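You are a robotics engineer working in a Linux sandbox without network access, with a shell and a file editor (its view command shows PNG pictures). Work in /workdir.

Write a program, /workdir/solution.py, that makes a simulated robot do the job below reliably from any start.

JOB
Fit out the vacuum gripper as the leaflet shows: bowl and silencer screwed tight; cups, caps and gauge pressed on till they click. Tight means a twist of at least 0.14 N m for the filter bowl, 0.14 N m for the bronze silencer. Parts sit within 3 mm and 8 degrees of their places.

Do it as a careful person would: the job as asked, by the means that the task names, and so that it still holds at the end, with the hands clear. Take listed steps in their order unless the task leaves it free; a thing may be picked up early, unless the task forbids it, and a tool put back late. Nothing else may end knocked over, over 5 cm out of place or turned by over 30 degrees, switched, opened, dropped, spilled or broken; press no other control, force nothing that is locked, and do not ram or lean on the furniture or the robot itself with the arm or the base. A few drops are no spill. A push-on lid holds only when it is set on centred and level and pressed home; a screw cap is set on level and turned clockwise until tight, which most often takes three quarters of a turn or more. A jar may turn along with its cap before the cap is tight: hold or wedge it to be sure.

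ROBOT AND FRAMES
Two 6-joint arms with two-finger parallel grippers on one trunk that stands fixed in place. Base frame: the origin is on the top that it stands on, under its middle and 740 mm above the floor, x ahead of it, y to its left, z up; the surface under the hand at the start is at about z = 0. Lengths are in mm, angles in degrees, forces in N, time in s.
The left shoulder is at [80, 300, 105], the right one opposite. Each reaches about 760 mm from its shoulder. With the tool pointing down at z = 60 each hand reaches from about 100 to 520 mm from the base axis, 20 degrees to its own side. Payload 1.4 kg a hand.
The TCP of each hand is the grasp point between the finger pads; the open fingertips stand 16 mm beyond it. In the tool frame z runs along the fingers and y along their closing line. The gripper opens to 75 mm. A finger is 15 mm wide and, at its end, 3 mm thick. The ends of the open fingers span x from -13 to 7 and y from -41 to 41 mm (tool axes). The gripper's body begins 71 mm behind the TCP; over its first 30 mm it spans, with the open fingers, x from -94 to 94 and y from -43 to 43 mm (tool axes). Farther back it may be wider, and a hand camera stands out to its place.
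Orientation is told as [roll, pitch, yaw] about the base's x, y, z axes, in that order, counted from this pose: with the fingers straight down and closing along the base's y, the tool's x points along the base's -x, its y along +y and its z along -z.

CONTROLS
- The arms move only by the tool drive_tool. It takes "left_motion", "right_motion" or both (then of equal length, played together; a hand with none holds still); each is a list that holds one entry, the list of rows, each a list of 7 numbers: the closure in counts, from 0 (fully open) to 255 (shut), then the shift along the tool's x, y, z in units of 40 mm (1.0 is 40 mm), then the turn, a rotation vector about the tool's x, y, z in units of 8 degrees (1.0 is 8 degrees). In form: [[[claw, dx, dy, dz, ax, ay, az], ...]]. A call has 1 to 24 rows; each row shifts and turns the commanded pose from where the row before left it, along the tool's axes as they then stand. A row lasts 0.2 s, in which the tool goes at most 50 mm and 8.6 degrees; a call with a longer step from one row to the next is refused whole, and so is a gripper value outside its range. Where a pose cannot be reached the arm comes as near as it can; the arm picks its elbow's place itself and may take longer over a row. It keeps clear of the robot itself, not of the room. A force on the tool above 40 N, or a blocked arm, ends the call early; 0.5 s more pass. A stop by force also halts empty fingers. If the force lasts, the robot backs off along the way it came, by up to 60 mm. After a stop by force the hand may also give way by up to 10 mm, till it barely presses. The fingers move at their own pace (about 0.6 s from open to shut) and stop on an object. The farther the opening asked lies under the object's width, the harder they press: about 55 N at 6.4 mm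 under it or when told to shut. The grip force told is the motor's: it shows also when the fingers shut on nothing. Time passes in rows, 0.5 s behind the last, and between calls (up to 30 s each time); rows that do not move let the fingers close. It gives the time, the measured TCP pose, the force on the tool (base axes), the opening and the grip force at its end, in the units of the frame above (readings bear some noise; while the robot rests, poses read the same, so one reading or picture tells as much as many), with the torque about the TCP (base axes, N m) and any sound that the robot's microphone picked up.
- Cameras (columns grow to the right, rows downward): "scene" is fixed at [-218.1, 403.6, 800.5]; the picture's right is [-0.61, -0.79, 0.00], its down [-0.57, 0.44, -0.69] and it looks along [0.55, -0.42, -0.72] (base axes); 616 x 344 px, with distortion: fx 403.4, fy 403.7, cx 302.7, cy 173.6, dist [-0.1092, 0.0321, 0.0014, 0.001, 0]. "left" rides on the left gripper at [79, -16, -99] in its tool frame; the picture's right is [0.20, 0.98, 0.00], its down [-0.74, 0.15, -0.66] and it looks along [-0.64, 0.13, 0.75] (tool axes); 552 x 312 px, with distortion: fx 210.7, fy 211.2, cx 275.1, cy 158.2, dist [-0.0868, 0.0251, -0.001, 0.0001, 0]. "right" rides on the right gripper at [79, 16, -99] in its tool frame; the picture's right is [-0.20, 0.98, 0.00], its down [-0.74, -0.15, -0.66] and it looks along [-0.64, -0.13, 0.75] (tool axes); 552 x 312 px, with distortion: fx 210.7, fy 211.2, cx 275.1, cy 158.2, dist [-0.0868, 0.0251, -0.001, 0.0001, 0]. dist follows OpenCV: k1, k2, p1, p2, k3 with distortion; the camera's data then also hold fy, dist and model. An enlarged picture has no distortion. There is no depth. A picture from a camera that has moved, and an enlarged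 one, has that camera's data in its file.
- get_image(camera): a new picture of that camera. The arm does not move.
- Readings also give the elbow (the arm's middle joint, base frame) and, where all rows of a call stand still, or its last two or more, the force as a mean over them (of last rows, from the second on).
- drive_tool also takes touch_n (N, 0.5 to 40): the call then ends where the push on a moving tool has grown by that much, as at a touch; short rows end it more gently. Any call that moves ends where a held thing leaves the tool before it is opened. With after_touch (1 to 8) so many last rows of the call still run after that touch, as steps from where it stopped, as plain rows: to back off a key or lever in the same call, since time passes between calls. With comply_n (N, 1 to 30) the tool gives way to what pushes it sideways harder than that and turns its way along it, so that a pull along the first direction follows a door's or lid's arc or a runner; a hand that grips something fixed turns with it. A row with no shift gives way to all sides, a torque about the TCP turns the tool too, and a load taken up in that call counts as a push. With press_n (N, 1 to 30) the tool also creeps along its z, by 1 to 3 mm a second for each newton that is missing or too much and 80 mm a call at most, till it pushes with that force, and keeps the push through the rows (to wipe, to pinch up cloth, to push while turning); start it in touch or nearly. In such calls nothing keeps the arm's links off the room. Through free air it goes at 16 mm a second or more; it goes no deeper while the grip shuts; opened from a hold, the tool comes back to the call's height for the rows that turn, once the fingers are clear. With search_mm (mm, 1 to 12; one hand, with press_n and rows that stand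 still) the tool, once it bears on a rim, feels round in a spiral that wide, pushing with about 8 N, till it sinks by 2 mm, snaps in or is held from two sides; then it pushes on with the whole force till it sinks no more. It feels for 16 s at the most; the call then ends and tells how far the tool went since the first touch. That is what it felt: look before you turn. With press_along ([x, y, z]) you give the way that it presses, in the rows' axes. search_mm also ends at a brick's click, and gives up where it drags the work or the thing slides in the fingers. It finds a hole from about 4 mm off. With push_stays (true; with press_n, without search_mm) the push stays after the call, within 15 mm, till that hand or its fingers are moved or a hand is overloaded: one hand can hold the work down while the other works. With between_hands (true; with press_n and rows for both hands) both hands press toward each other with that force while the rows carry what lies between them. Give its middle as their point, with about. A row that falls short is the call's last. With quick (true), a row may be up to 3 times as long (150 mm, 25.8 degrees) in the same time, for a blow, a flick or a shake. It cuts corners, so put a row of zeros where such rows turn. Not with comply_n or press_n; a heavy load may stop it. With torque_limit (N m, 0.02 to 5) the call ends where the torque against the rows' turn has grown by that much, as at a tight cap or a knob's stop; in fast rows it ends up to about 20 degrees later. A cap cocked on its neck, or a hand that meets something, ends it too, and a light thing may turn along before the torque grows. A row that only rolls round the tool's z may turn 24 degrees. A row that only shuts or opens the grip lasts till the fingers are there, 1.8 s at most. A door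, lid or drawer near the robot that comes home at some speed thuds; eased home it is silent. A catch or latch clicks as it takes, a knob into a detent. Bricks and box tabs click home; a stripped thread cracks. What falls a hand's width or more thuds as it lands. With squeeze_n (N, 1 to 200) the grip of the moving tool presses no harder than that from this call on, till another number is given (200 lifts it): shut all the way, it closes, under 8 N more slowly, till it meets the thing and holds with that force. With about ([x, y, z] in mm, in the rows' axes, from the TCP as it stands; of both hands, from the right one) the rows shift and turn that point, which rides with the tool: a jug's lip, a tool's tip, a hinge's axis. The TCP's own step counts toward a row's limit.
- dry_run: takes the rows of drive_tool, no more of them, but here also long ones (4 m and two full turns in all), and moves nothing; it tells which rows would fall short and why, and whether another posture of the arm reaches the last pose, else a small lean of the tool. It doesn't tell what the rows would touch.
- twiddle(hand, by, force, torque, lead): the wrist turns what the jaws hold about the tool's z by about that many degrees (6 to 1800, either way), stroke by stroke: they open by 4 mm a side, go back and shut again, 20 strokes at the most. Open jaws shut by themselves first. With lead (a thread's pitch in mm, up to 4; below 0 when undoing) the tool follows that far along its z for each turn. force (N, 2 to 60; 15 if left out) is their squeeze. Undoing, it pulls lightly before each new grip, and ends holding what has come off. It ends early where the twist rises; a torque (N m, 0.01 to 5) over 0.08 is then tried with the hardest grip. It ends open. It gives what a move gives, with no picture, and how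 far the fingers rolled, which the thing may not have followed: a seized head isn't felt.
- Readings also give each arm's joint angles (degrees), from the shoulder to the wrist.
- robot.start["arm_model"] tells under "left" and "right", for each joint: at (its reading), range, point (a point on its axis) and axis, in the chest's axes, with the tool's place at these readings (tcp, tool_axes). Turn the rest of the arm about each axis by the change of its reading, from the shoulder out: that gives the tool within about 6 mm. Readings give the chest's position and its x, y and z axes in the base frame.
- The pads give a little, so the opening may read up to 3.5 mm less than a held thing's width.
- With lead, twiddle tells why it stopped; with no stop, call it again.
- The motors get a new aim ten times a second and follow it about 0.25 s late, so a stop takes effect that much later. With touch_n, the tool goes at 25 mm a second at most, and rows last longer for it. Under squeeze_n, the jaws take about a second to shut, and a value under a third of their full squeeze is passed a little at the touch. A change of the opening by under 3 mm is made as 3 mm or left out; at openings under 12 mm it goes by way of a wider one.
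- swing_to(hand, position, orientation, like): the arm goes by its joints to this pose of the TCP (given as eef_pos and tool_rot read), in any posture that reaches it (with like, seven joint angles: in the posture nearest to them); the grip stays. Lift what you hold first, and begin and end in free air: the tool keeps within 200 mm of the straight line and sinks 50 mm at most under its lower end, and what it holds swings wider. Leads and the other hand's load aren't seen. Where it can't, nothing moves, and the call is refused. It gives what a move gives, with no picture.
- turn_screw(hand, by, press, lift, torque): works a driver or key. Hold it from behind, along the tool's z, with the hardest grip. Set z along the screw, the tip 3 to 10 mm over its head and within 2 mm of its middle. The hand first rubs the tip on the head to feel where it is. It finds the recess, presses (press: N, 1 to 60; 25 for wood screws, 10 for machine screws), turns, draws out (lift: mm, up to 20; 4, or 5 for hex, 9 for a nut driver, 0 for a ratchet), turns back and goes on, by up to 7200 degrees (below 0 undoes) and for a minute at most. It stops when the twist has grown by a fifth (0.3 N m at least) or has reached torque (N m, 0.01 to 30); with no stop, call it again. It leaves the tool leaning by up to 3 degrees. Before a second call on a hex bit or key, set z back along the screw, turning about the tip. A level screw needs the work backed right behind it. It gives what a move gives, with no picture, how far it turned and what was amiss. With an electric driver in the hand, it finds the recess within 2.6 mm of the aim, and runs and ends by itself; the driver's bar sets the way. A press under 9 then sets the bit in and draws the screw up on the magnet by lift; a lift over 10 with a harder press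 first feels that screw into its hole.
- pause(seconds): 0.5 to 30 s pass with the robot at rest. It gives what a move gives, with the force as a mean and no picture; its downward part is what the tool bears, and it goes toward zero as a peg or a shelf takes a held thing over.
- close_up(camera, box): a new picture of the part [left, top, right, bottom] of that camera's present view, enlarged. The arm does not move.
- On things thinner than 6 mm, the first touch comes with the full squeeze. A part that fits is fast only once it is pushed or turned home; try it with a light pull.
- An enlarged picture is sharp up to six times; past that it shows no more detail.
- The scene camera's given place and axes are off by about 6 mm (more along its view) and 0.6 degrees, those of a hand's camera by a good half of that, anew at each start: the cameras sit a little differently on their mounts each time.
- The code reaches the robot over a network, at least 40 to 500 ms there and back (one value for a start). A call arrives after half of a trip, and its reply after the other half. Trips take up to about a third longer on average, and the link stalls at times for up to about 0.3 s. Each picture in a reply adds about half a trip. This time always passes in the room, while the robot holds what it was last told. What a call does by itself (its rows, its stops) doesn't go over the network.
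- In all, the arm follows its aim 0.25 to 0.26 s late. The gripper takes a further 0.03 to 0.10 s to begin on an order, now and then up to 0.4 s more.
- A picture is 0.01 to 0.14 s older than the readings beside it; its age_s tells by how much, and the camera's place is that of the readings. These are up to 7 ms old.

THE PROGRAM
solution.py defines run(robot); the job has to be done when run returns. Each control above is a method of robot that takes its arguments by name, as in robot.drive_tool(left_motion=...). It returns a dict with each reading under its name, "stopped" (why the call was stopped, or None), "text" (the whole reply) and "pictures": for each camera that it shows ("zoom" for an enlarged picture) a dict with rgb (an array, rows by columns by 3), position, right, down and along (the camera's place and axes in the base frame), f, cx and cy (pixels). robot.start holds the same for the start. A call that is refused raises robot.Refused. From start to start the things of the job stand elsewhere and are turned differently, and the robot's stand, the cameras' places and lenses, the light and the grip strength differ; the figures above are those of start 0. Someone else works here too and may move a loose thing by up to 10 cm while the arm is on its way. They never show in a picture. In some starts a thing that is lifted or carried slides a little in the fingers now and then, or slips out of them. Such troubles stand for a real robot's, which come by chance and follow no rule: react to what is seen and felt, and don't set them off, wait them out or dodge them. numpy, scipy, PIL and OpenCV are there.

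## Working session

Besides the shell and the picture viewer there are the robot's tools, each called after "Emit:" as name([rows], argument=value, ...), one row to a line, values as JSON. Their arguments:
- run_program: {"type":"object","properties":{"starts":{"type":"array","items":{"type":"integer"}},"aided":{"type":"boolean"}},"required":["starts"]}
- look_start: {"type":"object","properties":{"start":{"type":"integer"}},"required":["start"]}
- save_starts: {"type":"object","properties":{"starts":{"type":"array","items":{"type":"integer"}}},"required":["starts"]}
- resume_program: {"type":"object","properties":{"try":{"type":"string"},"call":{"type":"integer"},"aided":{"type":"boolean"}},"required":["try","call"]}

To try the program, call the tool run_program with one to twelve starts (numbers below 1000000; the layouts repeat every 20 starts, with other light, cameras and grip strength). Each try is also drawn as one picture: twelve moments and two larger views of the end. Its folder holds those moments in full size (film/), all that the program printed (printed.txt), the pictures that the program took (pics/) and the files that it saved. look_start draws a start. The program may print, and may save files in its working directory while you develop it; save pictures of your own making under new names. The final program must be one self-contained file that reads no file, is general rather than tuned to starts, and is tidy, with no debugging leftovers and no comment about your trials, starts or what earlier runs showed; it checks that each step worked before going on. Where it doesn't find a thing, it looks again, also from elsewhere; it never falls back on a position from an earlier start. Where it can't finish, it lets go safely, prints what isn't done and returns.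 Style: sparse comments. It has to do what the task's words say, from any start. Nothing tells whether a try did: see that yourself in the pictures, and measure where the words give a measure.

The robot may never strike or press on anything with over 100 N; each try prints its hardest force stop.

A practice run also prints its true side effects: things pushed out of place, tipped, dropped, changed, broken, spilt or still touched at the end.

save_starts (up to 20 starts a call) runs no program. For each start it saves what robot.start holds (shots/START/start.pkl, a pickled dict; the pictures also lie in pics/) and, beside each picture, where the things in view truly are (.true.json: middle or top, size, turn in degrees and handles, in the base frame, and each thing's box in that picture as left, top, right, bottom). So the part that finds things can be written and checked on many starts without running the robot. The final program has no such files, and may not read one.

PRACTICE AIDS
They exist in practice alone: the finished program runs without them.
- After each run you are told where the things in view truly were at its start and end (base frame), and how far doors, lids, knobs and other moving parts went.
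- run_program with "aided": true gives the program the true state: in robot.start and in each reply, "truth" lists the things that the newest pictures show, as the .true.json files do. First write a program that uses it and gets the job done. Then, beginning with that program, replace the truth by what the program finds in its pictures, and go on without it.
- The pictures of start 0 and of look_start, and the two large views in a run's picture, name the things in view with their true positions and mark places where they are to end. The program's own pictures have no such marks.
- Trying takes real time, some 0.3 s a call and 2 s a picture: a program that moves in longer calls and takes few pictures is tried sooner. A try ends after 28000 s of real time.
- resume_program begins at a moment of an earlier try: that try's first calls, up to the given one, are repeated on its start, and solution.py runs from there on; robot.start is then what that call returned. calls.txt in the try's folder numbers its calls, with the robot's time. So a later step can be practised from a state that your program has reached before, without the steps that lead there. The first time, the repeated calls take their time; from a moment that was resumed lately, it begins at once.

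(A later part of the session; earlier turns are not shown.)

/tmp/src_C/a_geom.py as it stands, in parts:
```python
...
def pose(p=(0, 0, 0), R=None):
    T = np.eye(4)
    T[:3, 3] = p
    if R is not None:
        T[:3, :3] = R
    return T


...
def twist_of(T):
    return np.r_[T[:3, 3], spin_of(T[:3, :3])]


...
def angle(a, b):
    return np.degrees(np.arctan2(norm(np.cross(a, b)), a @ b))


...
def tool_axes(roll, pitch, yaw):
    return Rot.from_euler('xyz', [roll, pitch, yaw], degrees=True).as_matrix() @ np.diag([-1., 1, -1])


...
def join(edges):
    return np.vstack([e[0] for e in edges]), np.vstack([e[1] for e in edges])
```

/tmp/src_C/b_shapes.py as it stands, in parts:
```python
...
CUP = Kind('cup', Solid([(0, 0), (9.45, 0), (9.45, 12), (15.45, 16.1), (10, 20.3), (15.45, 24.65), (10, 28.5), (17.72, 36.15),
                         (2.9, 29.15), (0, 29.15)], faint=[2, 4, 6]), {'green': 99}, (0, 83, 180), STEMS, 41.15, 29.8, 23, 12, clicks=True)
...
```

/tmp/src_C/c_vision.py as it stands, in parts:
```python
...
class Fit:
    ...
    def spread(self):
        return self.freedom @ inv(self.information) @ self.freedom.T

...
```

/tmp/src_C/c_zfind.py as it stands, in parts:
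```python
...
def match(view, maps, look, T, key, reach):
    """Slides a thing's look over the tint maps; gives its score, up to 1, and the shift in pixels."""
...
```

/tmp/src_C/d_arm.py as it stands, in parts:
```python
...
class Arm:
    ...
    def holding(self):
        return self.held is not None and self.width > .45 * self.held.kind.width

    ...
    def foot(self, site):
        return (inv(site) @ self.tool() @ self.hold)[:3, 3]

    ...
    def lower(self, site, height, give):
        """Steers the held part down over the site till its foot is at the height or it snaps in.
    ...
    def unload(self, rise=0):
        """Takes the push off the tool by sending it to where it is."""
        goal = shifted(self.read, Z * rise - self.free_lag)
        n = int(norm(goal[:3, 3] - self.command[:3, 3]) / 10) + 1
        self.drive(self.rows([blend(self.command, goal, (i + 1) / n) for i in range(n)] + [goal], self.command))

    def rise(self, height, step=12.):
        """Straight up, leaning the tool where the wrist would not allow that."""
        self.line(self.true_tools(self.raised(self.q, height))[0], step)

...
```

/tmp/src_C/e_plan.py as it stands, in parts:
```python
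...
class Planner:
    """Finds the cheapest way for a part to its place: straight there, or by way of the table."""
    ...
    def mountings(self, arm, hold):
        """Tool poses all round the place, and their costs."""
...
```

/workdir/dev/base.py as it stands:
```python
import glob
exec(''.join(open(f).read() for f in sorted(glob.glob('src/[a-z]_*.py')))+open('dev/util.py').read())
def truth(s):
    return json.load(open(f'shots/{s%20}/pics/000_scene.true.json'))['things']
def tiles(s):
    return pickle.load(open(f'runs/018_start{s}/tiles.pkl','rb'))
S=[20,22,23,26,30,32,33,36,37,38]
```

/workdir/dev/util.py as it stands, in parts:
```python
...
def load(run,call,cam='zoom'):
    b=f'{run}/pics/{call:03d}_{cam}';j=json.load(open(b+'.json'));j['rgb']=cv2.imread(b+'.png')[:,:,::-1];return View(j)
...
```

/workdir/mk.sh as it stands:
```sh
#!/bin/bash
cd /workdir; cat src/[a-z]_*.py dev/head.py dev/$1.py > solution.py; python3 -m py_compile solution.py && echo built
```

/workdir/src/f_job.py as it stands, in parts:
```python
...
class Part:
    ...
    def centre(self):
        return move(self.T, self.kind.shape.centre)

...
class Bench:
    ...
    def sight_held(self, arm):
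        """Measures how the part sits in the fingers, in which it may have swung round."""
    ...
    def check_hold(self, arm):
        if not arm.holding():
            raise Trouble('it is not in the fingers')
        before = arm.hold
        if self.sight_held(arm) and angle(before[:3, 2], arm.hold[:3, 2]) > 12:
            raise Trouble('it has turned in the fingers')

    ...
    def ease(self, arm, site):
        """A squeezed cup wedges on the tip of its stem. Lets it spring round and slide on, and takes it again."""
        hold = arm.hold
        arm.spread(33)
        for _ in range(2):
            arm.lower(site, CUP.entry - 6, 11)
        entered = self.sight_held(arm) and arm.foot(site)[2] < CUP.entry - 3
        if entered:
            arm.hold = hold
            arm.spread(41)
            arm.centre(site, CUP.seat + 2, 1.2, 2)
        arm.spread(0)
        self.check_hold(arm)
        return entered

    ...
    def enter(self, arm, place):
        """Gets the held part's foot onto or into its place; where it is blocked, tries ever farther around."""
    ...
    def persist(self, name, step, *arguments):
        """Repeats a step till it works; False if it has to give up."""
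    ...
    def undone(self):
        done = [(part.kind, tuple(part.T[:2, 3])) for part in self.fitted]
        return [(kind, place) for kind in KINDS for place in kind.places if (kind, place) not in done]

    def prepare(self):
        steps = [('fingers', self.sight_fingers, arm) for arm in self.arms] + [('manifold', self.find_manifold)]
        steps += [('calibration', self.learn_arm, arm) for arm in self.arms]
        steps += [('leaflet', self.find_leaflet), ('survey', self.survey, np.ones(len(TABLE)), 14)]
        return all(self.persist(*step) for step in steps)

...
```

```bash
cd /workdir && cat > dev/t54.py <<'E'
exec(open('dev/base.py').read())
import re
rows=[]
for run in sorted(glob.glob(f'runs/030*')):
    L=open(run+'/log.txt').read().splitlines();log=pickle.load(open(run+'/log.pkl','rb'));out=[]
    for i,l in enumerate(L):
        m=re.match(r'cup plan .* (left|right) tilt (\d+) lean (-?\d+) at \[(.*)\] # (\d+)',l)
        if not m or not 0<=int(m[3])<30: continue
        side,n=m[1],int(m[5]);nxt=next((int(L[j].split('#')[1]) for j in range(i+1,len(L)) if ' plan ' in L[j]),len(log))
        for k in range(n,min(n+25,nxt)):
            if log[k][1].get('squeeze_n')==12:
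                J=[j for j in range(k,k+14) if log[j][0]=='drive_tool'];R=[log[j][2] for j in J]
                T=[pose(r[side+'_eef_pos'],tool_axes(*r[side+'_tool_rot'])) for r in R]
                rw=np.array(log[J[2]][1].get(side+'_motion',[[[0]*7]])[0])
                rows.append((R[4][side+'_width']>29,f'{run[-3:]} {side[0]}{m[3]:2} w {R[1][side+"_width"]} {R[2][side+"_width"]} rows {len(rw)} dt {R[2]["time_s"]-R[1]["time_s"]:.1f} d {norm(T[2][:3,3]-T[1][:3,3]):.0f} z {T[2][2,3]:.0f} turn {norm(twist_of(inv(T[1])@T[2])[3:]):.0f} tilt {angle(T[2][:3,2],-Z):.0f} {"".join(log[j][0][:2][-1] for j in range(J[1]+1,J[2]))} to {T[2][:2,3].round()}'));break
for h,r in sorted(rows,key=lambda r:r[0]): print(int(h),r)
E
python3 dev/t54.py
```

```text
0 112 r14 w 26.0 26.0 rows 14 dt 4.3 d 292 z 130 turn 31 tilt 14 lr to [ 412. -154.]
0 112 l21 w 26.5 26.5 rows 12 dt 4.2 d 259 z 128 turn 9 tilt 21 lr to [356. -36.]
0 112 l21 w 25.4 25.4 rows 18 dt 5.8 d 400 z 44 turn 49 tilt 20 lr to [181. -50.]
0 113 r14 w 25.2 25.2 rows 12 dt 3.8 d 257 z 129 turn 23 tilt 11 lr to [414. -57.]
0 113 r21 w 25.5 25.5 rows 14 dt 4.1 d 343 z 131 turn 8 tilt 18 lr to [410. -55.]
0 113 l7  w 25.2 25.2 rows 15 dt 4.6 d 289 z 49 turn 48 tilt 12 lr to [144. -26.]
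0 113 r14 w 24.8 24.8 rows 13 dt 4.2 d 289 z 128 turn 36 tilt 10 lr to [ 409. -160.]
0 114 l28 w 26.3 26.3 rows 12 dt 4.4 d 229 z 129 turn 39 tilt 26 lr to [418. -41.]
0 115 l7  w 26.2 26.2 rows 12 dt 4.6 d 233 z 132 turn 51 tilt 7 lr to [365.  58.]
0 115 r14 w 24.9 24.9 rows 11 dt 4.3 d 258 z 128 turn 29 tilt 14 lr to [365. -57.]
0 115 l7  w 24.9 24.9 rows 10 dt 4.4 d 171 z 131 turn 20 tilt 8 lr to [306.  58.]
0 116 l7  w 25.8 25.8 rows 12 dt 5.1 d 197 z 129 turn 29 tilt 10 lr to [361.  52.]
0 117 l14 w 25.7 25.7 rows 11 dt 5.0 d 202 z 127 turn 10 tilt 14 lr to [414. 107.]
0 117 l7  w 26.1 26.1 rows 11 dt 5.1 d 203 z 126 turn 1 tilt 6 lr to [353. 106.]
0 118 r7  w 25.8 25.8 rows 12 dt 4.5 d 241 z 126 turn 32 tilt 8 lr to [ 408. -140.]
0 118 r14 w 26.0 26.0 rows 11 dt 4.3 d 244 z 131 turn 8 tilt 16 lr to [ 413. -252.]
0 118 l14 w 25.9 25.9 rows 18 dt 6.0 d 381 z 48 turn 70 tilt 12 lr to [134. -58.]
0 118 r7  w 25.9 26.0 rows 15 dt 5.1 d 265 z 126 turn 82 tilt 9 lr to [ 355. -140.]
0 119 l14 w 25.9 25.9 rows 12 dt 4.7 d 202 z 127 turn 21 tilt 10 lr to [365.  67.]
0 120 r7  w 25.7 25.7 rows 10 dt 4.9 d 190 z 129 turn 32 tilt 11 lr to [352. -34.]
0 120 r7  w 25.7 25.7 rows 19 dt 6.9 d 418 z 130 turn 10 tilt 12 lr to [ 361. -146.]
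0 121 l7  w 25.4 25.1 rows 11 dt 4.3 d 227 z 128 turn 32 tilt 8 lr to [356. 103.]
0 122 l14 w 25.8 25.8 rows 12 dt 5.0 d 266 z 132 turn 7 tilt 16 lr to [413.   4.]
0 122 l14 w 26.3 26.3 rows 11 dt 4.6 d 233 z 131 turn 4 tilt 17 lr to [354.   4.]
0 123 l14 w 25.7 25.7 rows 10 dt 3.6 d 201 z 130 turn 28 tilt 15 lr to [414. 105.]
1 112 r14 w 25.7 32.1 rows 12 dt 4.6 d 251 z 130 turn 30 tilt 14 lr to [411. -46.]
1 112 r7  w 25.9 32.5 rows 12 dt 4.7 d 217 z 131 turn 50 tilt 7 lr to [ 354. -156.]
1 113 l21 w 24.8 32.5 rows 16 dt 5.0 d 377 z 135 turn 76 tilt 25 lr to [411. -56.]
1 113 r14 w 25.2 32.2 rows 11 dt 4.0 d 186 z 128 turn 46 tilt 12 lr to [356. -55.]
1 113 r7  w 25.9 29.4 rows 12 dt 3.6 d 218 z 130 turn 56 tilt 6 lr to [ 354. -163.]
1 114 l14 w 25.2 32.2 rows 11 dt 4.5 d 192 z 128 turn 20 tilt 12 lr to [414.  64.]
1 114 r7  w 26.3 30.0 rows 12 dt 4.4 d 133 z 136 turn 29 tilt 9 lr to [354. -50.]
1 115 l14 w 24.9 32.1 rows 15 dt 5.8 d 331 z 132 turn 10 tilt 15 lr to [308. -52.]
1 116 r7  w 26.1 29.6 rows 13 dt 5.1 d 303 z 131 turn 49 tilt 10 lr to [355. -46.]
1 116 l7  w 25.5 31.6 rows 12 dt 5.7 d 202 z 128 turn 11 tilt 7 lr to [306.  47.]
1 116 l14 w 25.5 28.7 rows 14 dt 5.4 d 257 z 135 turn 21 tilt 15 lr to [304. -61.]
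1 117 r14 w 26.1 29.7 rows 11 dt 5.2 d 187 z 132 turn 40 tilt 15 lr to [407.  -4.]
1 117 l14 w 25.7 32.0 rows 13 dt 6.1 d 164 z 128 turn 40 tilt 13 lr to [357. 108.]
1 117 r14 w 26.1 29.7 rows 10 dt 4.8 d 229 z 128 turn 50 tilt 16 lr to [352.   0.]
1 118 r7  w 25.9 29.8 rows 15 dt 5.4 d 331 z 129 turn 71 tilt 9 lr to [ 358. -251.]
1 119 l21 w 25.9 29.6 rows 14 dt 4.8 d 326 z 126 turn 40 tilt 18 lr to [372. -40.]
1 119 l14 w 25.4 32.6 rows 12 dt 5.5 d 159 z 128 turn 39 tilt 12 lr to [311.  67.]
1 119 r7  w 25.9 32.3 rows 13 dt 5.6 d 191 z 120 turn 70 tilt 5 lr to [306. -56.]
1 120 r7  w 25.0 32.6 rows 14 dt 6.3 d 171 z 132 turn 52 tilt 10 lr to [294. -32.]
1 120 l28 w 26.1 30.4 rows 17 dt 6.2 d 390 z 128 turn 22 tilt 25 lr to [ 309. -144.]
1 121 l14 w 25.4 32.1 rows 17 dt 6.2 d 415 z 128 turn 58 tilt 16 lr to [361.  -5.]
1 121 l7  w 25.4 29.4 rows 10 dt 4.3 d 207 z 127 turn 52 tilt 7 lr to [301. 101.]
1 121 l0  w 25.1 32.1 rows 9 dt 4.5 d 165 z 129 turn 28 tilt 1 lr to [302.  -5.]
1 122 l28 w 25.8 29.7 rows 15 dt 12.7 d 338 z 131 turn 45 tilt 30 lr to [ 414. -106.]
1 122 l14 w 25.5 30.8 rows 14 dt 5.9 d 166 z 129 turn 66 tilt 17 lr to [357.   4.]
1 122 r14 w 25.8 30.0 rows 12 dt 5.0 d 241 z 124 turn 56 tilt 9 lr to [ 353. -119.]
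1 123 l14 w 25.5 29.0 rows 10 dt 3.8 d 207 z 127 turn 2 tilt 15 lr to [418.  -6.]
1 123 l0  w 25.7 32.1 rows 7 dt 3.3 d 115 z 126 turn 22 tilt 1 lr to [355. 102.]
1 123 l14 w 26.6 30.6 rows 12 dt 12.2 d 124 z 132 turn 28 tilt 15 lr to [359.  -5.]
```

```bash
cd /workdir && python3 - <<'E'
import pickle,numpy as np
np.set_printoptions(suppress=True,precision=1)
for run,side,a,b in (('032_start113','left',290,303),('032_start113','right',218,232),('032_start122','left',139,156),('030_start113','right',758,768),('030_start122','left',813,822)):
    log=pickle.load(open(f'runs/{run}/log.pkl','rb'));print(run);p0=None
    for k in range(a,b):
        n,kw,r=log[k]
        if n!='drive_tool': continue
        p=np.array(r[side+'_eef_pos']);p0=p if p0 is None else p0;rows=np.array(kw[side+'_motion'][0])
        print(' ',k+1,p-p0,'w',r[side+'_width'],'g',r[side+'_grip_force'],'F',np.array(r[side+'_wrist_force']),'cmd',rows[:,1:4].sum(0)*40,'open',round(75*(1-rows[0,0]/255),1))
E
```

```text
032_start113
  291 [0. 0. 0.] w 24.8 g 11.3 F [ 1.6 -2.9  2.1] cmd [ 0.3 -0.3  2.4] open 0.0
  292 [0.3 0.1 0.3] w 24.8 g 11.4 F [-1.8  2.1 -1.1] cmd [0.5 0.5 2.5] open 0.0
  293 [ 0.7 -0.5 -0.6] w 24.8 g 11.6 F [ 0.8 -2.5  1.8] cmd [0.7 0.  2.4] open 0.0
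  294 [ 0.5 -0.6 -0.9] w 24.8 g 11.1 F [-2.7  3.2 -0.5] cmd [0.7 0.  2.5] open 0.0
  295 [ 1.  -0.4 -1.2] w 24.8 g 11.1 F [-4.8  6.7 -1.7] cmd [0.7 0.1 2.5] open 0.0
  296 [ 0.2 -0.3  0.2] w 24.8 g 11.5 F [ 1.3 -1.6  1. ] cmd [-1.9 -0.7 -8.7] open 0.0
  297 [-0.2  0.3  0.6] w 29.7 g 3.4 F [-1.4  1.3 -0.8] cmd [-0.  0.  0.] open 29.5
  298 [0.1 0.3 1.1] w 32.5 g 0.0 F [-1.5  2.  -1.3] cmd [ 0. -0.  0.] open 33.0
  299 [ 0.4 -0.6  0.8] w 32.5 g 0.0 F [ 0.2 -0.9  0.7] cmd [0.7 0.1 2.4] open 33.0
  300 [ 0.4 -1.2 -1.1] w 32.5 g 0.1 F [ 2.5 -2.9  1.4] cmd [0.7 0.  2.4] open 33.0
  301 [ 0.4 -1.  -6.3] w 32.5 g 0.1 F [ 1.3 -1.3  0.5] cmd [0.7 0.  2.4] open 33.0
  303 [ 0.8 -2.3 -7.7] w 0.0 g 0.1 F [ 0.3 -1.4  1.3] cmd [ 0. -0.  0.] open 0.0
032_start113
  219 [0. 0. 0.] w 25.5 g 9.3 F [-1.4 -1.8  0.8] cmd [0.8 0.2 2.3] open 0.0
  220 [ 0.1 -0.1  0.1] w 25.5 g 9.5 F [ 0.  -1.   1.6] cmd [0.6 0.2 2.3] open 0.0
  221 [ 0.5 -0.2  0.1] w 25.5 g 9.4 F [ 0.5 -0.2  4.7] cmd [0.6 0.2 2.3] open 0.0
  222 [0.4 0.1 0.4] w 25.5 g 9.6 F [-4.6 -4.1 -3.1] cmd [-3.6  0.3 -8.4] open 0.0
  223 [0.5 0.  0.5] w 32.9 g 2.5 F [-0.8 -1.2  0.8] cmd [ 0. -0.  0.] open 33.0
  224 [ 0.9  0.1 -0.5] w 33.6 g 5.7 F [-1.  -0.4 -0.1] cmd [ 1.4 -0.4  2.1] open 33.0
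  225 [ 1.7 -0.2 -1.1] w 33.9 g 7.1 F [0.9 1.7 2.5] cmd [ 1.7 -0.4  2. ] open 33.0
  226 [ 2.  -0.1 -1.2] w 33.6 g 6.2 F [-2.6 -2.   0.4] cmd [0.6 0.2 2.3] open 33.0
  227 [ 1.3  0.3 -1.2] w 33.6 g 6.4 F [-1.4 -1.   3.5] cmd [0.6 0.2 2.3] open 33.0
  229 [ 1.   0.1 -6.9] w 40.6 g 0.2 F [-0.4  0.3  1.1] cmd [ 0. -0.  0.] open 41.0
  230 [ -0.8  -1.8 -10.1] w 40.6 g 0.0 F [0.9 0.3 1. ] cmd [ 1.2 -0.6  0.1] open 41.0
  231 [ 0.2 -1.7 -9.9] w 40.6 g 0.0 F [1.1 1.8 0.9] cmd [-1.1  0.1 -1.6] open 41.0
  232 [-0.1 -1.2 -9.9] w 40.6 g 0.0 F [ 1.3  1.2 -0.1] cmd [-0.4  0.3 -1.6] open 41.0
032_start122
  140 [0. 0. 0.] w 26.3 g 7.6 F [-3.1  2.7 -0.9] cmd [1.2 0.2 2.3] open 0.0
  141 [ 0.1  0.1 -0.1] w 26.3 g 8.0 F [-2.   1.9  1. ] cmd [ 0.5 -0.1  2.5] open 0.0
  142 [0.5 0.4 0.2] w 26.3 g 7.8 F [ 6.4 -5.1  7.1] cmd [ 0.5 -0.1  2.5] open 0.0
  143 [ 0.  -0.4 -0.3] w 33.6 g 1.4 F [ 1.6 -0.5  2.2] cmd [ 0.  0. -0.] open 33.0
  144 [-0.4 -0.3 -1.7] w 33.6 g 6.6 F [-0.5  0.6  0.4] cmd [ 0.6 -0.1  2.4] open 33.0
  145 [ 0.3  0.6 -2.5] w 33.6 g 6.3 F [ 2.7 -2.2  4.6] cmd [1.  0.4 2.3] open 33.0
  146 [ 0.   0.4 -2.7] w 33.6 g 5.8 F [-0.4 -0.9  2.1] cmd [ 1.  -0.2  2.3] open 33.0
  147 [-0.3  0.1 -2.6] w 33.6 g 6.3 F [-3.6  4.8 -1.8] cmd [ 1.  -0.   2.3] open 33.0
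  148 [-0.3 -0.6 -2.7] w 33.6 g 6.3 F [ 2.  -1.4  4.1] cmd [ 0.6 -0.1  2.6] open 33.0
  149 [-0.5 -1.  -2.9] w 33.6 g 6.7 F [ 1.5 -0.6  4.8] cmd [ 0.5 -0.1  2.5] open 33.0
  150 [-0.2 -0.9 -3.1] w 33.6 g 6.5 F [-1.7  2.3  3. ] cmd [ 0.5 -0.1  2.5] open 33.0
  152 [-0.6 -0.8 -7.2] w 40.6 g 0.0 F [-1.6  1.5  0.9] cmd [0. 0. 0.] open 41.0
  153 [ -0.7   0.2 -16.5] w 40.6 g 0.0 F [-0.7 -0.1  0.2] cmd [0.7 0.9 0.6] open 41.0
  154 [ -0.2   1.6 -16.3] w 40.6 g 0.0 F [ 0.1 -0.9 -0.1] cmd [-1.5  0.6 -5.6] open 41.0
  155 [  0.2   1.8 -10.6] w 40.6 g 0.0 F [ 2.8 -2.4  0.6] cmd [-1.8 -0.4 -5.4] open 41.0
  156 [-0.4  1.1 -9.7] w 40.6 g 0.1 F [-0.8  1.1 -0.8] cmd [-0.6 -0.8 -1.6] open 41.0
030_start113
  759 [0. 0. 0.] w 25.2 g 9.8 F [1.2 0.7 0.9] cmd [0.3 0.3 2.5] open 0.0
  760 [-0.3 -0.5 -2.8] w 25.2 g 9.3 F [1.7 0.6 2. ] cmd [0.3 0.2 2.5] open 0.0
  761 [-0.3 -0.6 -2.9] w 25.2 g 10.4 F [2.8 2.1 3.5] cmd [-0.1  0.3  2.6] open 0.0
  762 [-0.9 -0.3 -3.1] w 25.2 g 10.0 F [2.4 2.2 3.9] cmd [-0.1  0.4  2.6] open 0.0
  763 [-0.7 -0.1 -3.2] w 25.2 g 9.6 F [-1.4 -1.6  0.8] cmd [0.3 0.2 2.4] open 0.0
  764 [-0.4 -0.4 -3.1] w 25.2 g 10.4 F [-3.  -2.7  1.1] cmd [0.3 0.2 2.4] open 0.0
  765 [ 0.2  0.7 -6. ] w 33.2 g 0.1 F [-0.8 -0.8  1.5] cmd [-0.  0.  0.] open 33.0
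  766 [  1.2   0.8 -15.2] w 33.2 g 0.0 F [-1.3 -1.5 -0.3] cmd [0.3 0.2 2.4] open 33.0
  768 [  1.5   1.  -13.4] w 0.0 g 46.1 F [5.6 3.8 3.1] cmd [-0.  0.  0.] open 0.0
030_start122
  814 [0. 0. 0.] w 26.3 g 7.6 F [ 1.9 -1.4  3. ] cmd [1.2 0.2 2.3] open 0.0
  815 [ 0.   0.  -0.2] w 26.3 g 7.9 F [ 1.3 -2.1  4. ] cmd [0.9 0.1 2.3] open 0.0
  816 [-0.1  0.3 -0.5] w 26.3 g 7.8 F [-2.5  3.2  1.7] cmd [0.9 0.1 2.3] open 0.0
  817 [-0.3  0.  -0.5] w 26.3 g 7.9 F [-1.9  1.9  1.1] cmd [ 0.6 -0.1  2.5] open 0.0
  818 [-0.1 -0.1 -0.6] w 26.3 g 7.8 F [-1.7  0.8  2.6] cmd [ 0.6 -0.1  2.5] open 0.0
  819 [-0.6  0.2 -2.9] w 33.3 g 0.0 F [-1.1  1.6  1.4] cmd [0. 0. 0.] open 33.0
  820 [ -0.6   0.8 -12. ] w 33.3 g 0.1 F [-0.8  0.3  1. ] cmd [ 0.6 -0.1  2.4] open 33.0
  822 [ -0.1   0.6 -15.3] w 9.8 g 34.1 F [-0.1 -1.3  0.4] cmd [0. 0. 0.] open 0.0
```

```bash
cd /workdir && cat > dev/x18.py <<'E'
VAR='A'
def ease(self, arm, site):
    hold = arm.hold
    for k,opening in enumerate({'A':(33,),'H':(30,33.2),'I':(31,34.2)}[VAR]):
        arm.spread(opening)
        print('    spread',VAR,arm.foot(site),arm.width,arm.reply[arm.side+'_grip_force'])
        for _ in range(2):
            arm.lower(site, CUP.entry - 6, 11)
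        entered = self.sight_held(arm) and arm.foot(site)[2] < CUP.entry - 3
        print('    then',arm.foot(site),arm.width,arm.reply[arm.side+'_grip_force'])
        if entered: break
    if entered:
        arm.hold = hold
        arm.spread(41)
        arm.centre(site, CUP.seat + 2, 1.2, 2)
    arm.spread(0)
    print('EASE',VAR,k,'lost' if not arm.holding() else entered,'#',SPY.n)
    self.check_hold(arm)
    return entered
Bench.ease=ease
def main(robot):
    global VAR,KEEP
    KEEP=False
    b=Bench(robot);b.prepare();count=[0];rng=np.random.default_rng(1);mount=Bench.mount;last=[None]
    def trial(self,arm,place):
        global VAR
        while count[0]<24:
            VAR='HI'[count[0]%2];count[0]+=1
            free=[p for k,p in self.undone() if k is CUP and p!=last[0]]
            free=[p for p in free if Planner(self,arm.held,np.array(p)).mountings(arm,arm.hold)[0].min()<30] or [tuple(place)]
            last[0]=free[rng.integers(len(free))]
            self.enter(arm,np.array(last[0]));arm.unload();arm.rise(40,5);self.check_hold(arm)
        raise SystemError
    Bench.mount=trial
    print(all(b.persist(kind.name,b.install,kind,np.array(place)) for kind,place in b.undone() if kind is CUP))
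E
./mk.sh x18
```

```text
built
```

Emit:
run_program(starts=[117,122], aided=true)

```text
start 117: the program ran to its end; ended at 908 s after 552 calls; force stops 0; side effects: head cup is still touched; picture: runs/033_start117/film.png
truly, at the start (base frame, mm): spacer sleeve middle [222.0, 34.0, 13.0], turned 157.0 degrees; spacer sleeve middle [235.0, 207.0, 13.0], turned -20.0 degrees; spacer sleeve middle [612.0, 202.0, 13.0], turned 61.0 degrees; spacer sleeve middle [269.0, 299.0, 13.0], turned 159.0 degrees; filter element middle [480.0, 49.0, 13.0], turned 71.0 degrees; ejector cartridge middle [320.0, -180.0, 22.0], turned 112.0 degrees; suction cup middle [494.0, 152.0, 18.0], turned -84.0 degrees; suction cup middle [382.0, 296.0, 18.0], turned -44.0 degrees; suction cup middle [284.0, 243.0, 18.0], turned -99.0 degrees; suction cup middle [272.0, 90.0, 18.0], turned 39.0 degrees; blanking cap middle [533.0, -141.0, 9.0], turned -167.0 degrees; blanking cap middle [150.0, 27.0, 9.0], turned -79.0 degrees; filter bowl middle [293.0, -124.0, 22.0], turned 12.0 degrees; bronze silencer middle [289.0, -56.0, 16.0], turned -157.0 degrees; vacuum gauge middle [437.0, -186.0, 38.0], turned -119.0 degrees; parts stand middle [449.0, -164.0, 17.0], turned -119.0 degrees
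truly, at the end (base frame, mm): spacer sleeve middle [222.0, 34.0, 13.0], turned 157.0 degrees; spacer sleeve middle [235.0, 207.0, 13.0], turned -20.0 degrees; spacer sleeve middle [612.0, 202.0, 13.0], turned 61.0 degrees; spacer sleeve middle [269.0, 299.0, 13.0], turned 159.0 degrees; filter element middle [480.0, 49.0, 13.0], turned 71.0 degrees; ejector cartridge middle [320.0, -180.0, 22.0], turned 112.0 degrees; suction cup middle [494.0, 152.0, 18.0], turned -84.0 degrees; suction cup middle [454.0, 353.0, 15.0], turned -10.0 degrees; suction cup middle [415.0, -6.0, 137.0], turned -91.0 degrees; suction cup middle [272.0, 90.0, 18.0], turned 39.0 degrees; blanking cap middle [533.0, -141.0, 9.0], turned -167.0 degrees; blanking cap middle [150.0, 27.0, 9.0], turned -79.0 degrees; filter bowl middle [293.0, -124.0, 22.0], turned 12.0 degrees; bronze silencer middle [289.0, -56.0, 16.0], turned -157.0 degrees; vacuum gauge middle [437.0, -186.0, 38.0], turned -119.0 degrees; parts stand middle [449.0, -164.0, 17.0], turned -119.0 degrees
SystemError() SystemError calls 552 t 907.0 cpu 130

start 122: the program ran to its end; ended at 790 s after 520 calls; force stops 0; side effects: head cup is still touched; picture: runs/033_start122/film.png
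truly, at the start (base frame, mm): spacer sleeve middle [301.0, 134.0, 13.0], turned 123.0 degrees; spacer sleeve middle [538.0, 31.0, 13.0], turned -123.0 degrees; spacer sleeve middle [487.0, 309.0, 13.0], turned 25.0 degrees; spacer sleeve middle [269.0, 292.0, 13.0], turned 92.0 degrees; filter element middle [209.0, 26.0, 13.0], turned 44.0 degrees; ejector cartridge middle [475.0, -61.0, 22.0], turned -177.0 degrees; suction cup middle [259.0, 207.0, 18.0], turned 176.0 degrees; suction cup middle [367.0, 151.0, 18.0], turned -77.0 degrees; suction cup middle [340.0, 224.0, 18.0], turned 67.0 degrees; suction cup middle [517.0, 207.0, 18.0], turned 62.0 degrees; blanking cap middle [266.0, -48.0, 9.0], turned -111.0 degrees; blanking cap middle [106.0, -87.0, 9.0], turned -51.0 degrees; filter bowl middle [421.0, -395.0, 22.0], turned 80.0 degrees; bronze silencer middle [299.0, -216.0, 16.0], turned 25.0 degrees; vacuum gauge middle [305.0, -338.0, 38.0], turned -91.0 degrees; parts stand middle [306.0, -313.0, 17.0], turned -91.0 degrees
truly, at the end (base frame, mm): spacer sleeve middle [301.0, 134.0, 13.0], turned 123.0 degrees; spacer sleeve middle [538.0, 31.0, 13.0], turned -123.0 degrees; spacer sleeve middle [487.0, 309.0, 13.0], turned 25.0 degrees; filter element middle [209.0, 26.0, 13.0], turned 44.0 degrees; ejector cartridge middle [475.0, -61.0, 22.0], turned -177.0 degrees; suction cup middle [367.0, 151.0, 18.0], turned -77.0 degrees; suction cup middle [356.0, 5.0, 140.0], turned 43.0 degrees; suction cup middle [517.0, 207.0, 18.0], turned 62.0 degrees; blanking cap middle [266.0, -48.0, 9.0], turned -111.0 degrees; blanking cap middle [106.0, -87.0, 9.0], turned -51.0 degrees; filter bowl middle [421.0, -395.0, 22.0], turned 80.0 degrees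; bronze silencer middle [299.0, -216.0, 16.0], turned 25.0 degrees; vacuum gauge middle [305.0, -338.0, 38.0], turned -91.0 degrees; parts stand middle [306.0, -313.0, 17.0], turned -91.0 degrees; gripper leaflet middle [673.0, -12.0, 133.0], turned -90.0 degrees
SystemError() SystemError calls 520 t 788.9 cpu 111
```

```bash
cd /workdir; for s in 117 122; do echo == $s; grep "enter\|spread\|then\|EASE\|^cup" runs/033_start$s/log.txt | sed 's/ tq \[[^]]*\]//; s/ lean.* w / w /; s/  */ /g' | tr '\n' ' ' | sed 's/ enter/\nenter/g' | cut -c1-230; echo; done
```

```text
== 117
cup plan open 55 along 0.0 left tilt 14 lean 14 at [385.6 291.9 18.1] # 116 cup: it is no longer where it was cup plan open 55 along 0.0 left tilt 14 lean 14 at [287.9 241.3 18.1] # 127 
enter False foot [ 0.8 -0.8 39. ] w 26.1 # 149  spread H [-0.7 -0.9 28. ] 34.0 0.3  then [-0.2 -1. 30.9] 34.0 0.3 EASE H 0 True # 155 
enter True foot [ 0. -0. 36.2] w 33.3 # 169 
enter True foot [-0.2 -0.3 36.7] w 33.0 # 186 
enter True foot [-0.6 -0.6 35.7] w 33.0 # 199 
enter True foot [ 0.2 0.3 35.4] w 33.0 # 212 
enter True foot [ 0. 0.1 36.5] w 33.0 # 223 
enter True foot [ 0.4 -0.1 37.1] w 33.0 # 236 
enter True foot [ 0.1 -0.4 37. ] w 33.0 # 253 
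enter True foot [ 0. -0.5 37.3] w 33.0 # 268 
enter True foot [ 0.2 0.1 33.3] w 33.0 # 284 
enter False foot [ 0.3 -0.7 39.4] w 33.0 # 300 
enter True foot [ 0.1 0.3 34.4] w 33.0 # 311 
enter True foot [ 0.2 -0.2 33.2] w 33.0 # 328 
enter True foot [-0.2 -0.3 33. ] w 33.0 # 345 
enter True foot [-0. 0.1 32.7] w 33.0 # 359 
enter True foot [-0.5 -0.7 34.5] w 33.0 # 373 
enter False foot [ 0.9 0.4 37.8] w 33.0 # 391 
enter True foot [ 0.1 0.2 37.2] w 33.0 # 399 
enter True foot [ 0.7 0.4 37.1] w 33.0 # 417 
enter False foot [ 0.1 -1. 40. ] w 32.7 # 434 
enter True foot [ 0.1 0.3 34.2] w 32.7 # 446 
enter True foot [-0.3 0.3 36.3] w 32.7 # 458 
enter True foot [ 0.5 0.2 35.7] w 32.7 # 470 
enter False foot [ 1. 0.3 39. ] w 32.7 # 486 
enter True foot [ 0.5 -0.2 35.4] w 32.7 # 495 
enter True foot [-0.1 -0.3 37.5] w 32.7 # 514 
enter True foot [ 0.3 0.3 36.2] w 32.7 # 531 
enter True foot [-0.3 -0.6 34. ] w 32.7 # 549 

== 122
cup plan open 55 along 0.0 left tilt 14 lean 14 at [338.7 233.6 18.1] # 97 
enter False foot [ 1.3 0.2 39. ] w 26.3 # 119  spread H [ 1. 0.7 27.3] 31.9 15.5  then [ 1.3 1. 30.7] 31.9 15.5 EASE H 0 True # 125 
enter True foot [ 0.8 -0.3 36. ] w 32.8 # 145 
enter True foot [ 0.1 -0.5 35.4] w 32.8 # 160 
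enter True foot [ 0.4 -0.7 35.9] w 32.8 # 174 
enter True foot [ 0.5 -0.3 37.2] w 32.8 # 192 
enter True foot [ 0.8 -0.5 36.5] w 32.8 # 206 
enter True foot [ 0.1 -0. 36.1] w 32.8 # 218 
enter True foot [ 0.9 -0.4 34.7] w 32.8 # 234 
enter True foot [ 0.3 -0.1 34.5] w 32.8 # 250 
enter True foot [ 0.2 -0.4 37.1] w 32.8 # 265 
enter True foot [-0.2 -0.1 36.9] w 32.8 # 282 
enter True foot [ 0.4 -0.1 35.3] w 32.8 # 297 
enter True foot [-0.1 -0.3 34.9] w 32.8 # 309 
enter True foot [ 0.6 -0.8 35.8] w 32.8 # 322 
enter True foot [-0.1 0.1 35.2] w 32.8 # 340 
enter True foot [ 0.5 -0.4 35. ] w 32.8 # 353 
enter True foot [-0.2 -0.1 36.3] w 32.8 # 368 
enter True foot [ 0.7 -0.2 36.7] w 32.8 # 381 
enter True foot [ 0.1 0.1 34.2] w 32.8 # 398 
enter True foot [ 1.2 -0. 32. ] w 32.8 # 415 
enter True foot [-0.3 -0.4 35.9] w 32.8 # 433 
enter False foot [-0.5 -1.2 40.1] w 32.8 # 449 
enter True foot [ 1.3 0.1 33.3] w 32.8 # 461 
enter False foot [-0.5 0.6 40.6] w 32.8 # 478 
enter True foot [ 0.3 -0.1 34.4] w 32.8 # 491 
enter False foot [ 0.5 -0.6 39. ] w 32.8 # 506 
enter True foot [ 1.2 0.2 35.4] w 32.8 # 517 
```

```bash
cd /workdir && python3 - <<'E'
def sub(f,a,b):
    s=open(f).read();assert s.count(a)==1,(f,a,s.count(a));open(f,'w').write(s.replace(a,b))
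J='src/f_job.py'
sub(J,'''Lets it spring round and slide on, and takes it again."""
        hold = arm.hold
        arm.spread(33)
        for _ in range(2):
            arm.lower(site, CUP.entry - 6, 11)
        entered = self.sight_held(arm) and arm.foot(site)[2] < CUP.entry - 3
        if entered:
            arm.hold = hold
            arm.spread(41)
            arm.centre(site, CUP.seat + 2, 1.2, 2)
''','''Loosens the grip till it slides on, and takes it again."""
        hold = arm.hold
        for opening in (30, 33.2):
            arm.spread(opening)
            for _ in range(2):
                arm.lower(site, CUP.entry - 6, 11)
            entered = self.sight_held(arm) and arm.foot(site)[2] < CUP.entry - 3
            if entered:
                arm.hold = hold
                arm.spread(41)
                arm.centre(site, CUP.seat + 2, 1.2, 2)
                break
''')
E
python3 - <<'E'
import glob,re
for run in sorted(glob.glob('/workdir/runs/030*')):
    kind=None;out={};tw=[]
    for l in open(run+'/log.txt'):
        if ' plan ' in l: kind=l.split(' plan')[0][-8:]
        m=re.match(r'    (enter|wiggle) (True|False)',l)
        if m and kind!='cup': out[kind]=out.get(kind,'')+(m[2][0] if m[1]=='enter' else m[2][0].lower())
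        if 'twist' in l: last=l.split('twist')[1].split()[0]
        if 'result' in l and kind in('ter bowl','silencer'): tw.append((last,l.split()[1]))
    print(run[-3:],{k:v for k,v in out.items() if 'F' in v},tw)
E
```

```text
112 {'cap': 'TFfT', 'silencer': 'FffT'} [('0.56', '0.9'), ('0.54', '-0.4')]
113 {'sleeve': 'TTFtFT'} [('0.39', '0.0'), ('0.40', '-0.4')]
114 {'silencer': 'Ft'} [('0.67', '-0.2'), ('0.41', '-0.1')]
115 {'sleeve': 'TFtTT'} [('0.65', '-0.1'), ('0.38', '-0.1')]
116 {' element': 'Ft', 'silencer': 'FffFt'} [('0.70', '0.4'), ('0.39', '-0.0')]
117 {'cap': 'TFffT', 'sleeve': 'TTTFt'} [('0.42', '0.2'), ('0.54', '0.4')]
118 {} [('0.59', '0.5'), ('0.44', '0.1')]
119 {} [('0.58', '-0.0'), ('0.42', '-0.4')]
120 {} [('0.61', '0.9'), ('0.39', '0.5')]
121 {' element': 'FfFft', 'silencer': 'Ft'} [('0.55', '0.4'), ('0.42', '-1.0')]
122 {'silencer': 'Ft', 'sleeve': 'TTTFt'} [('0.68', '0.1'), ('0.44', '0.3')]
123 {'silencer': 'Ft'} [('0.63', '0.4'), ('0.50', '-0.4')]
```

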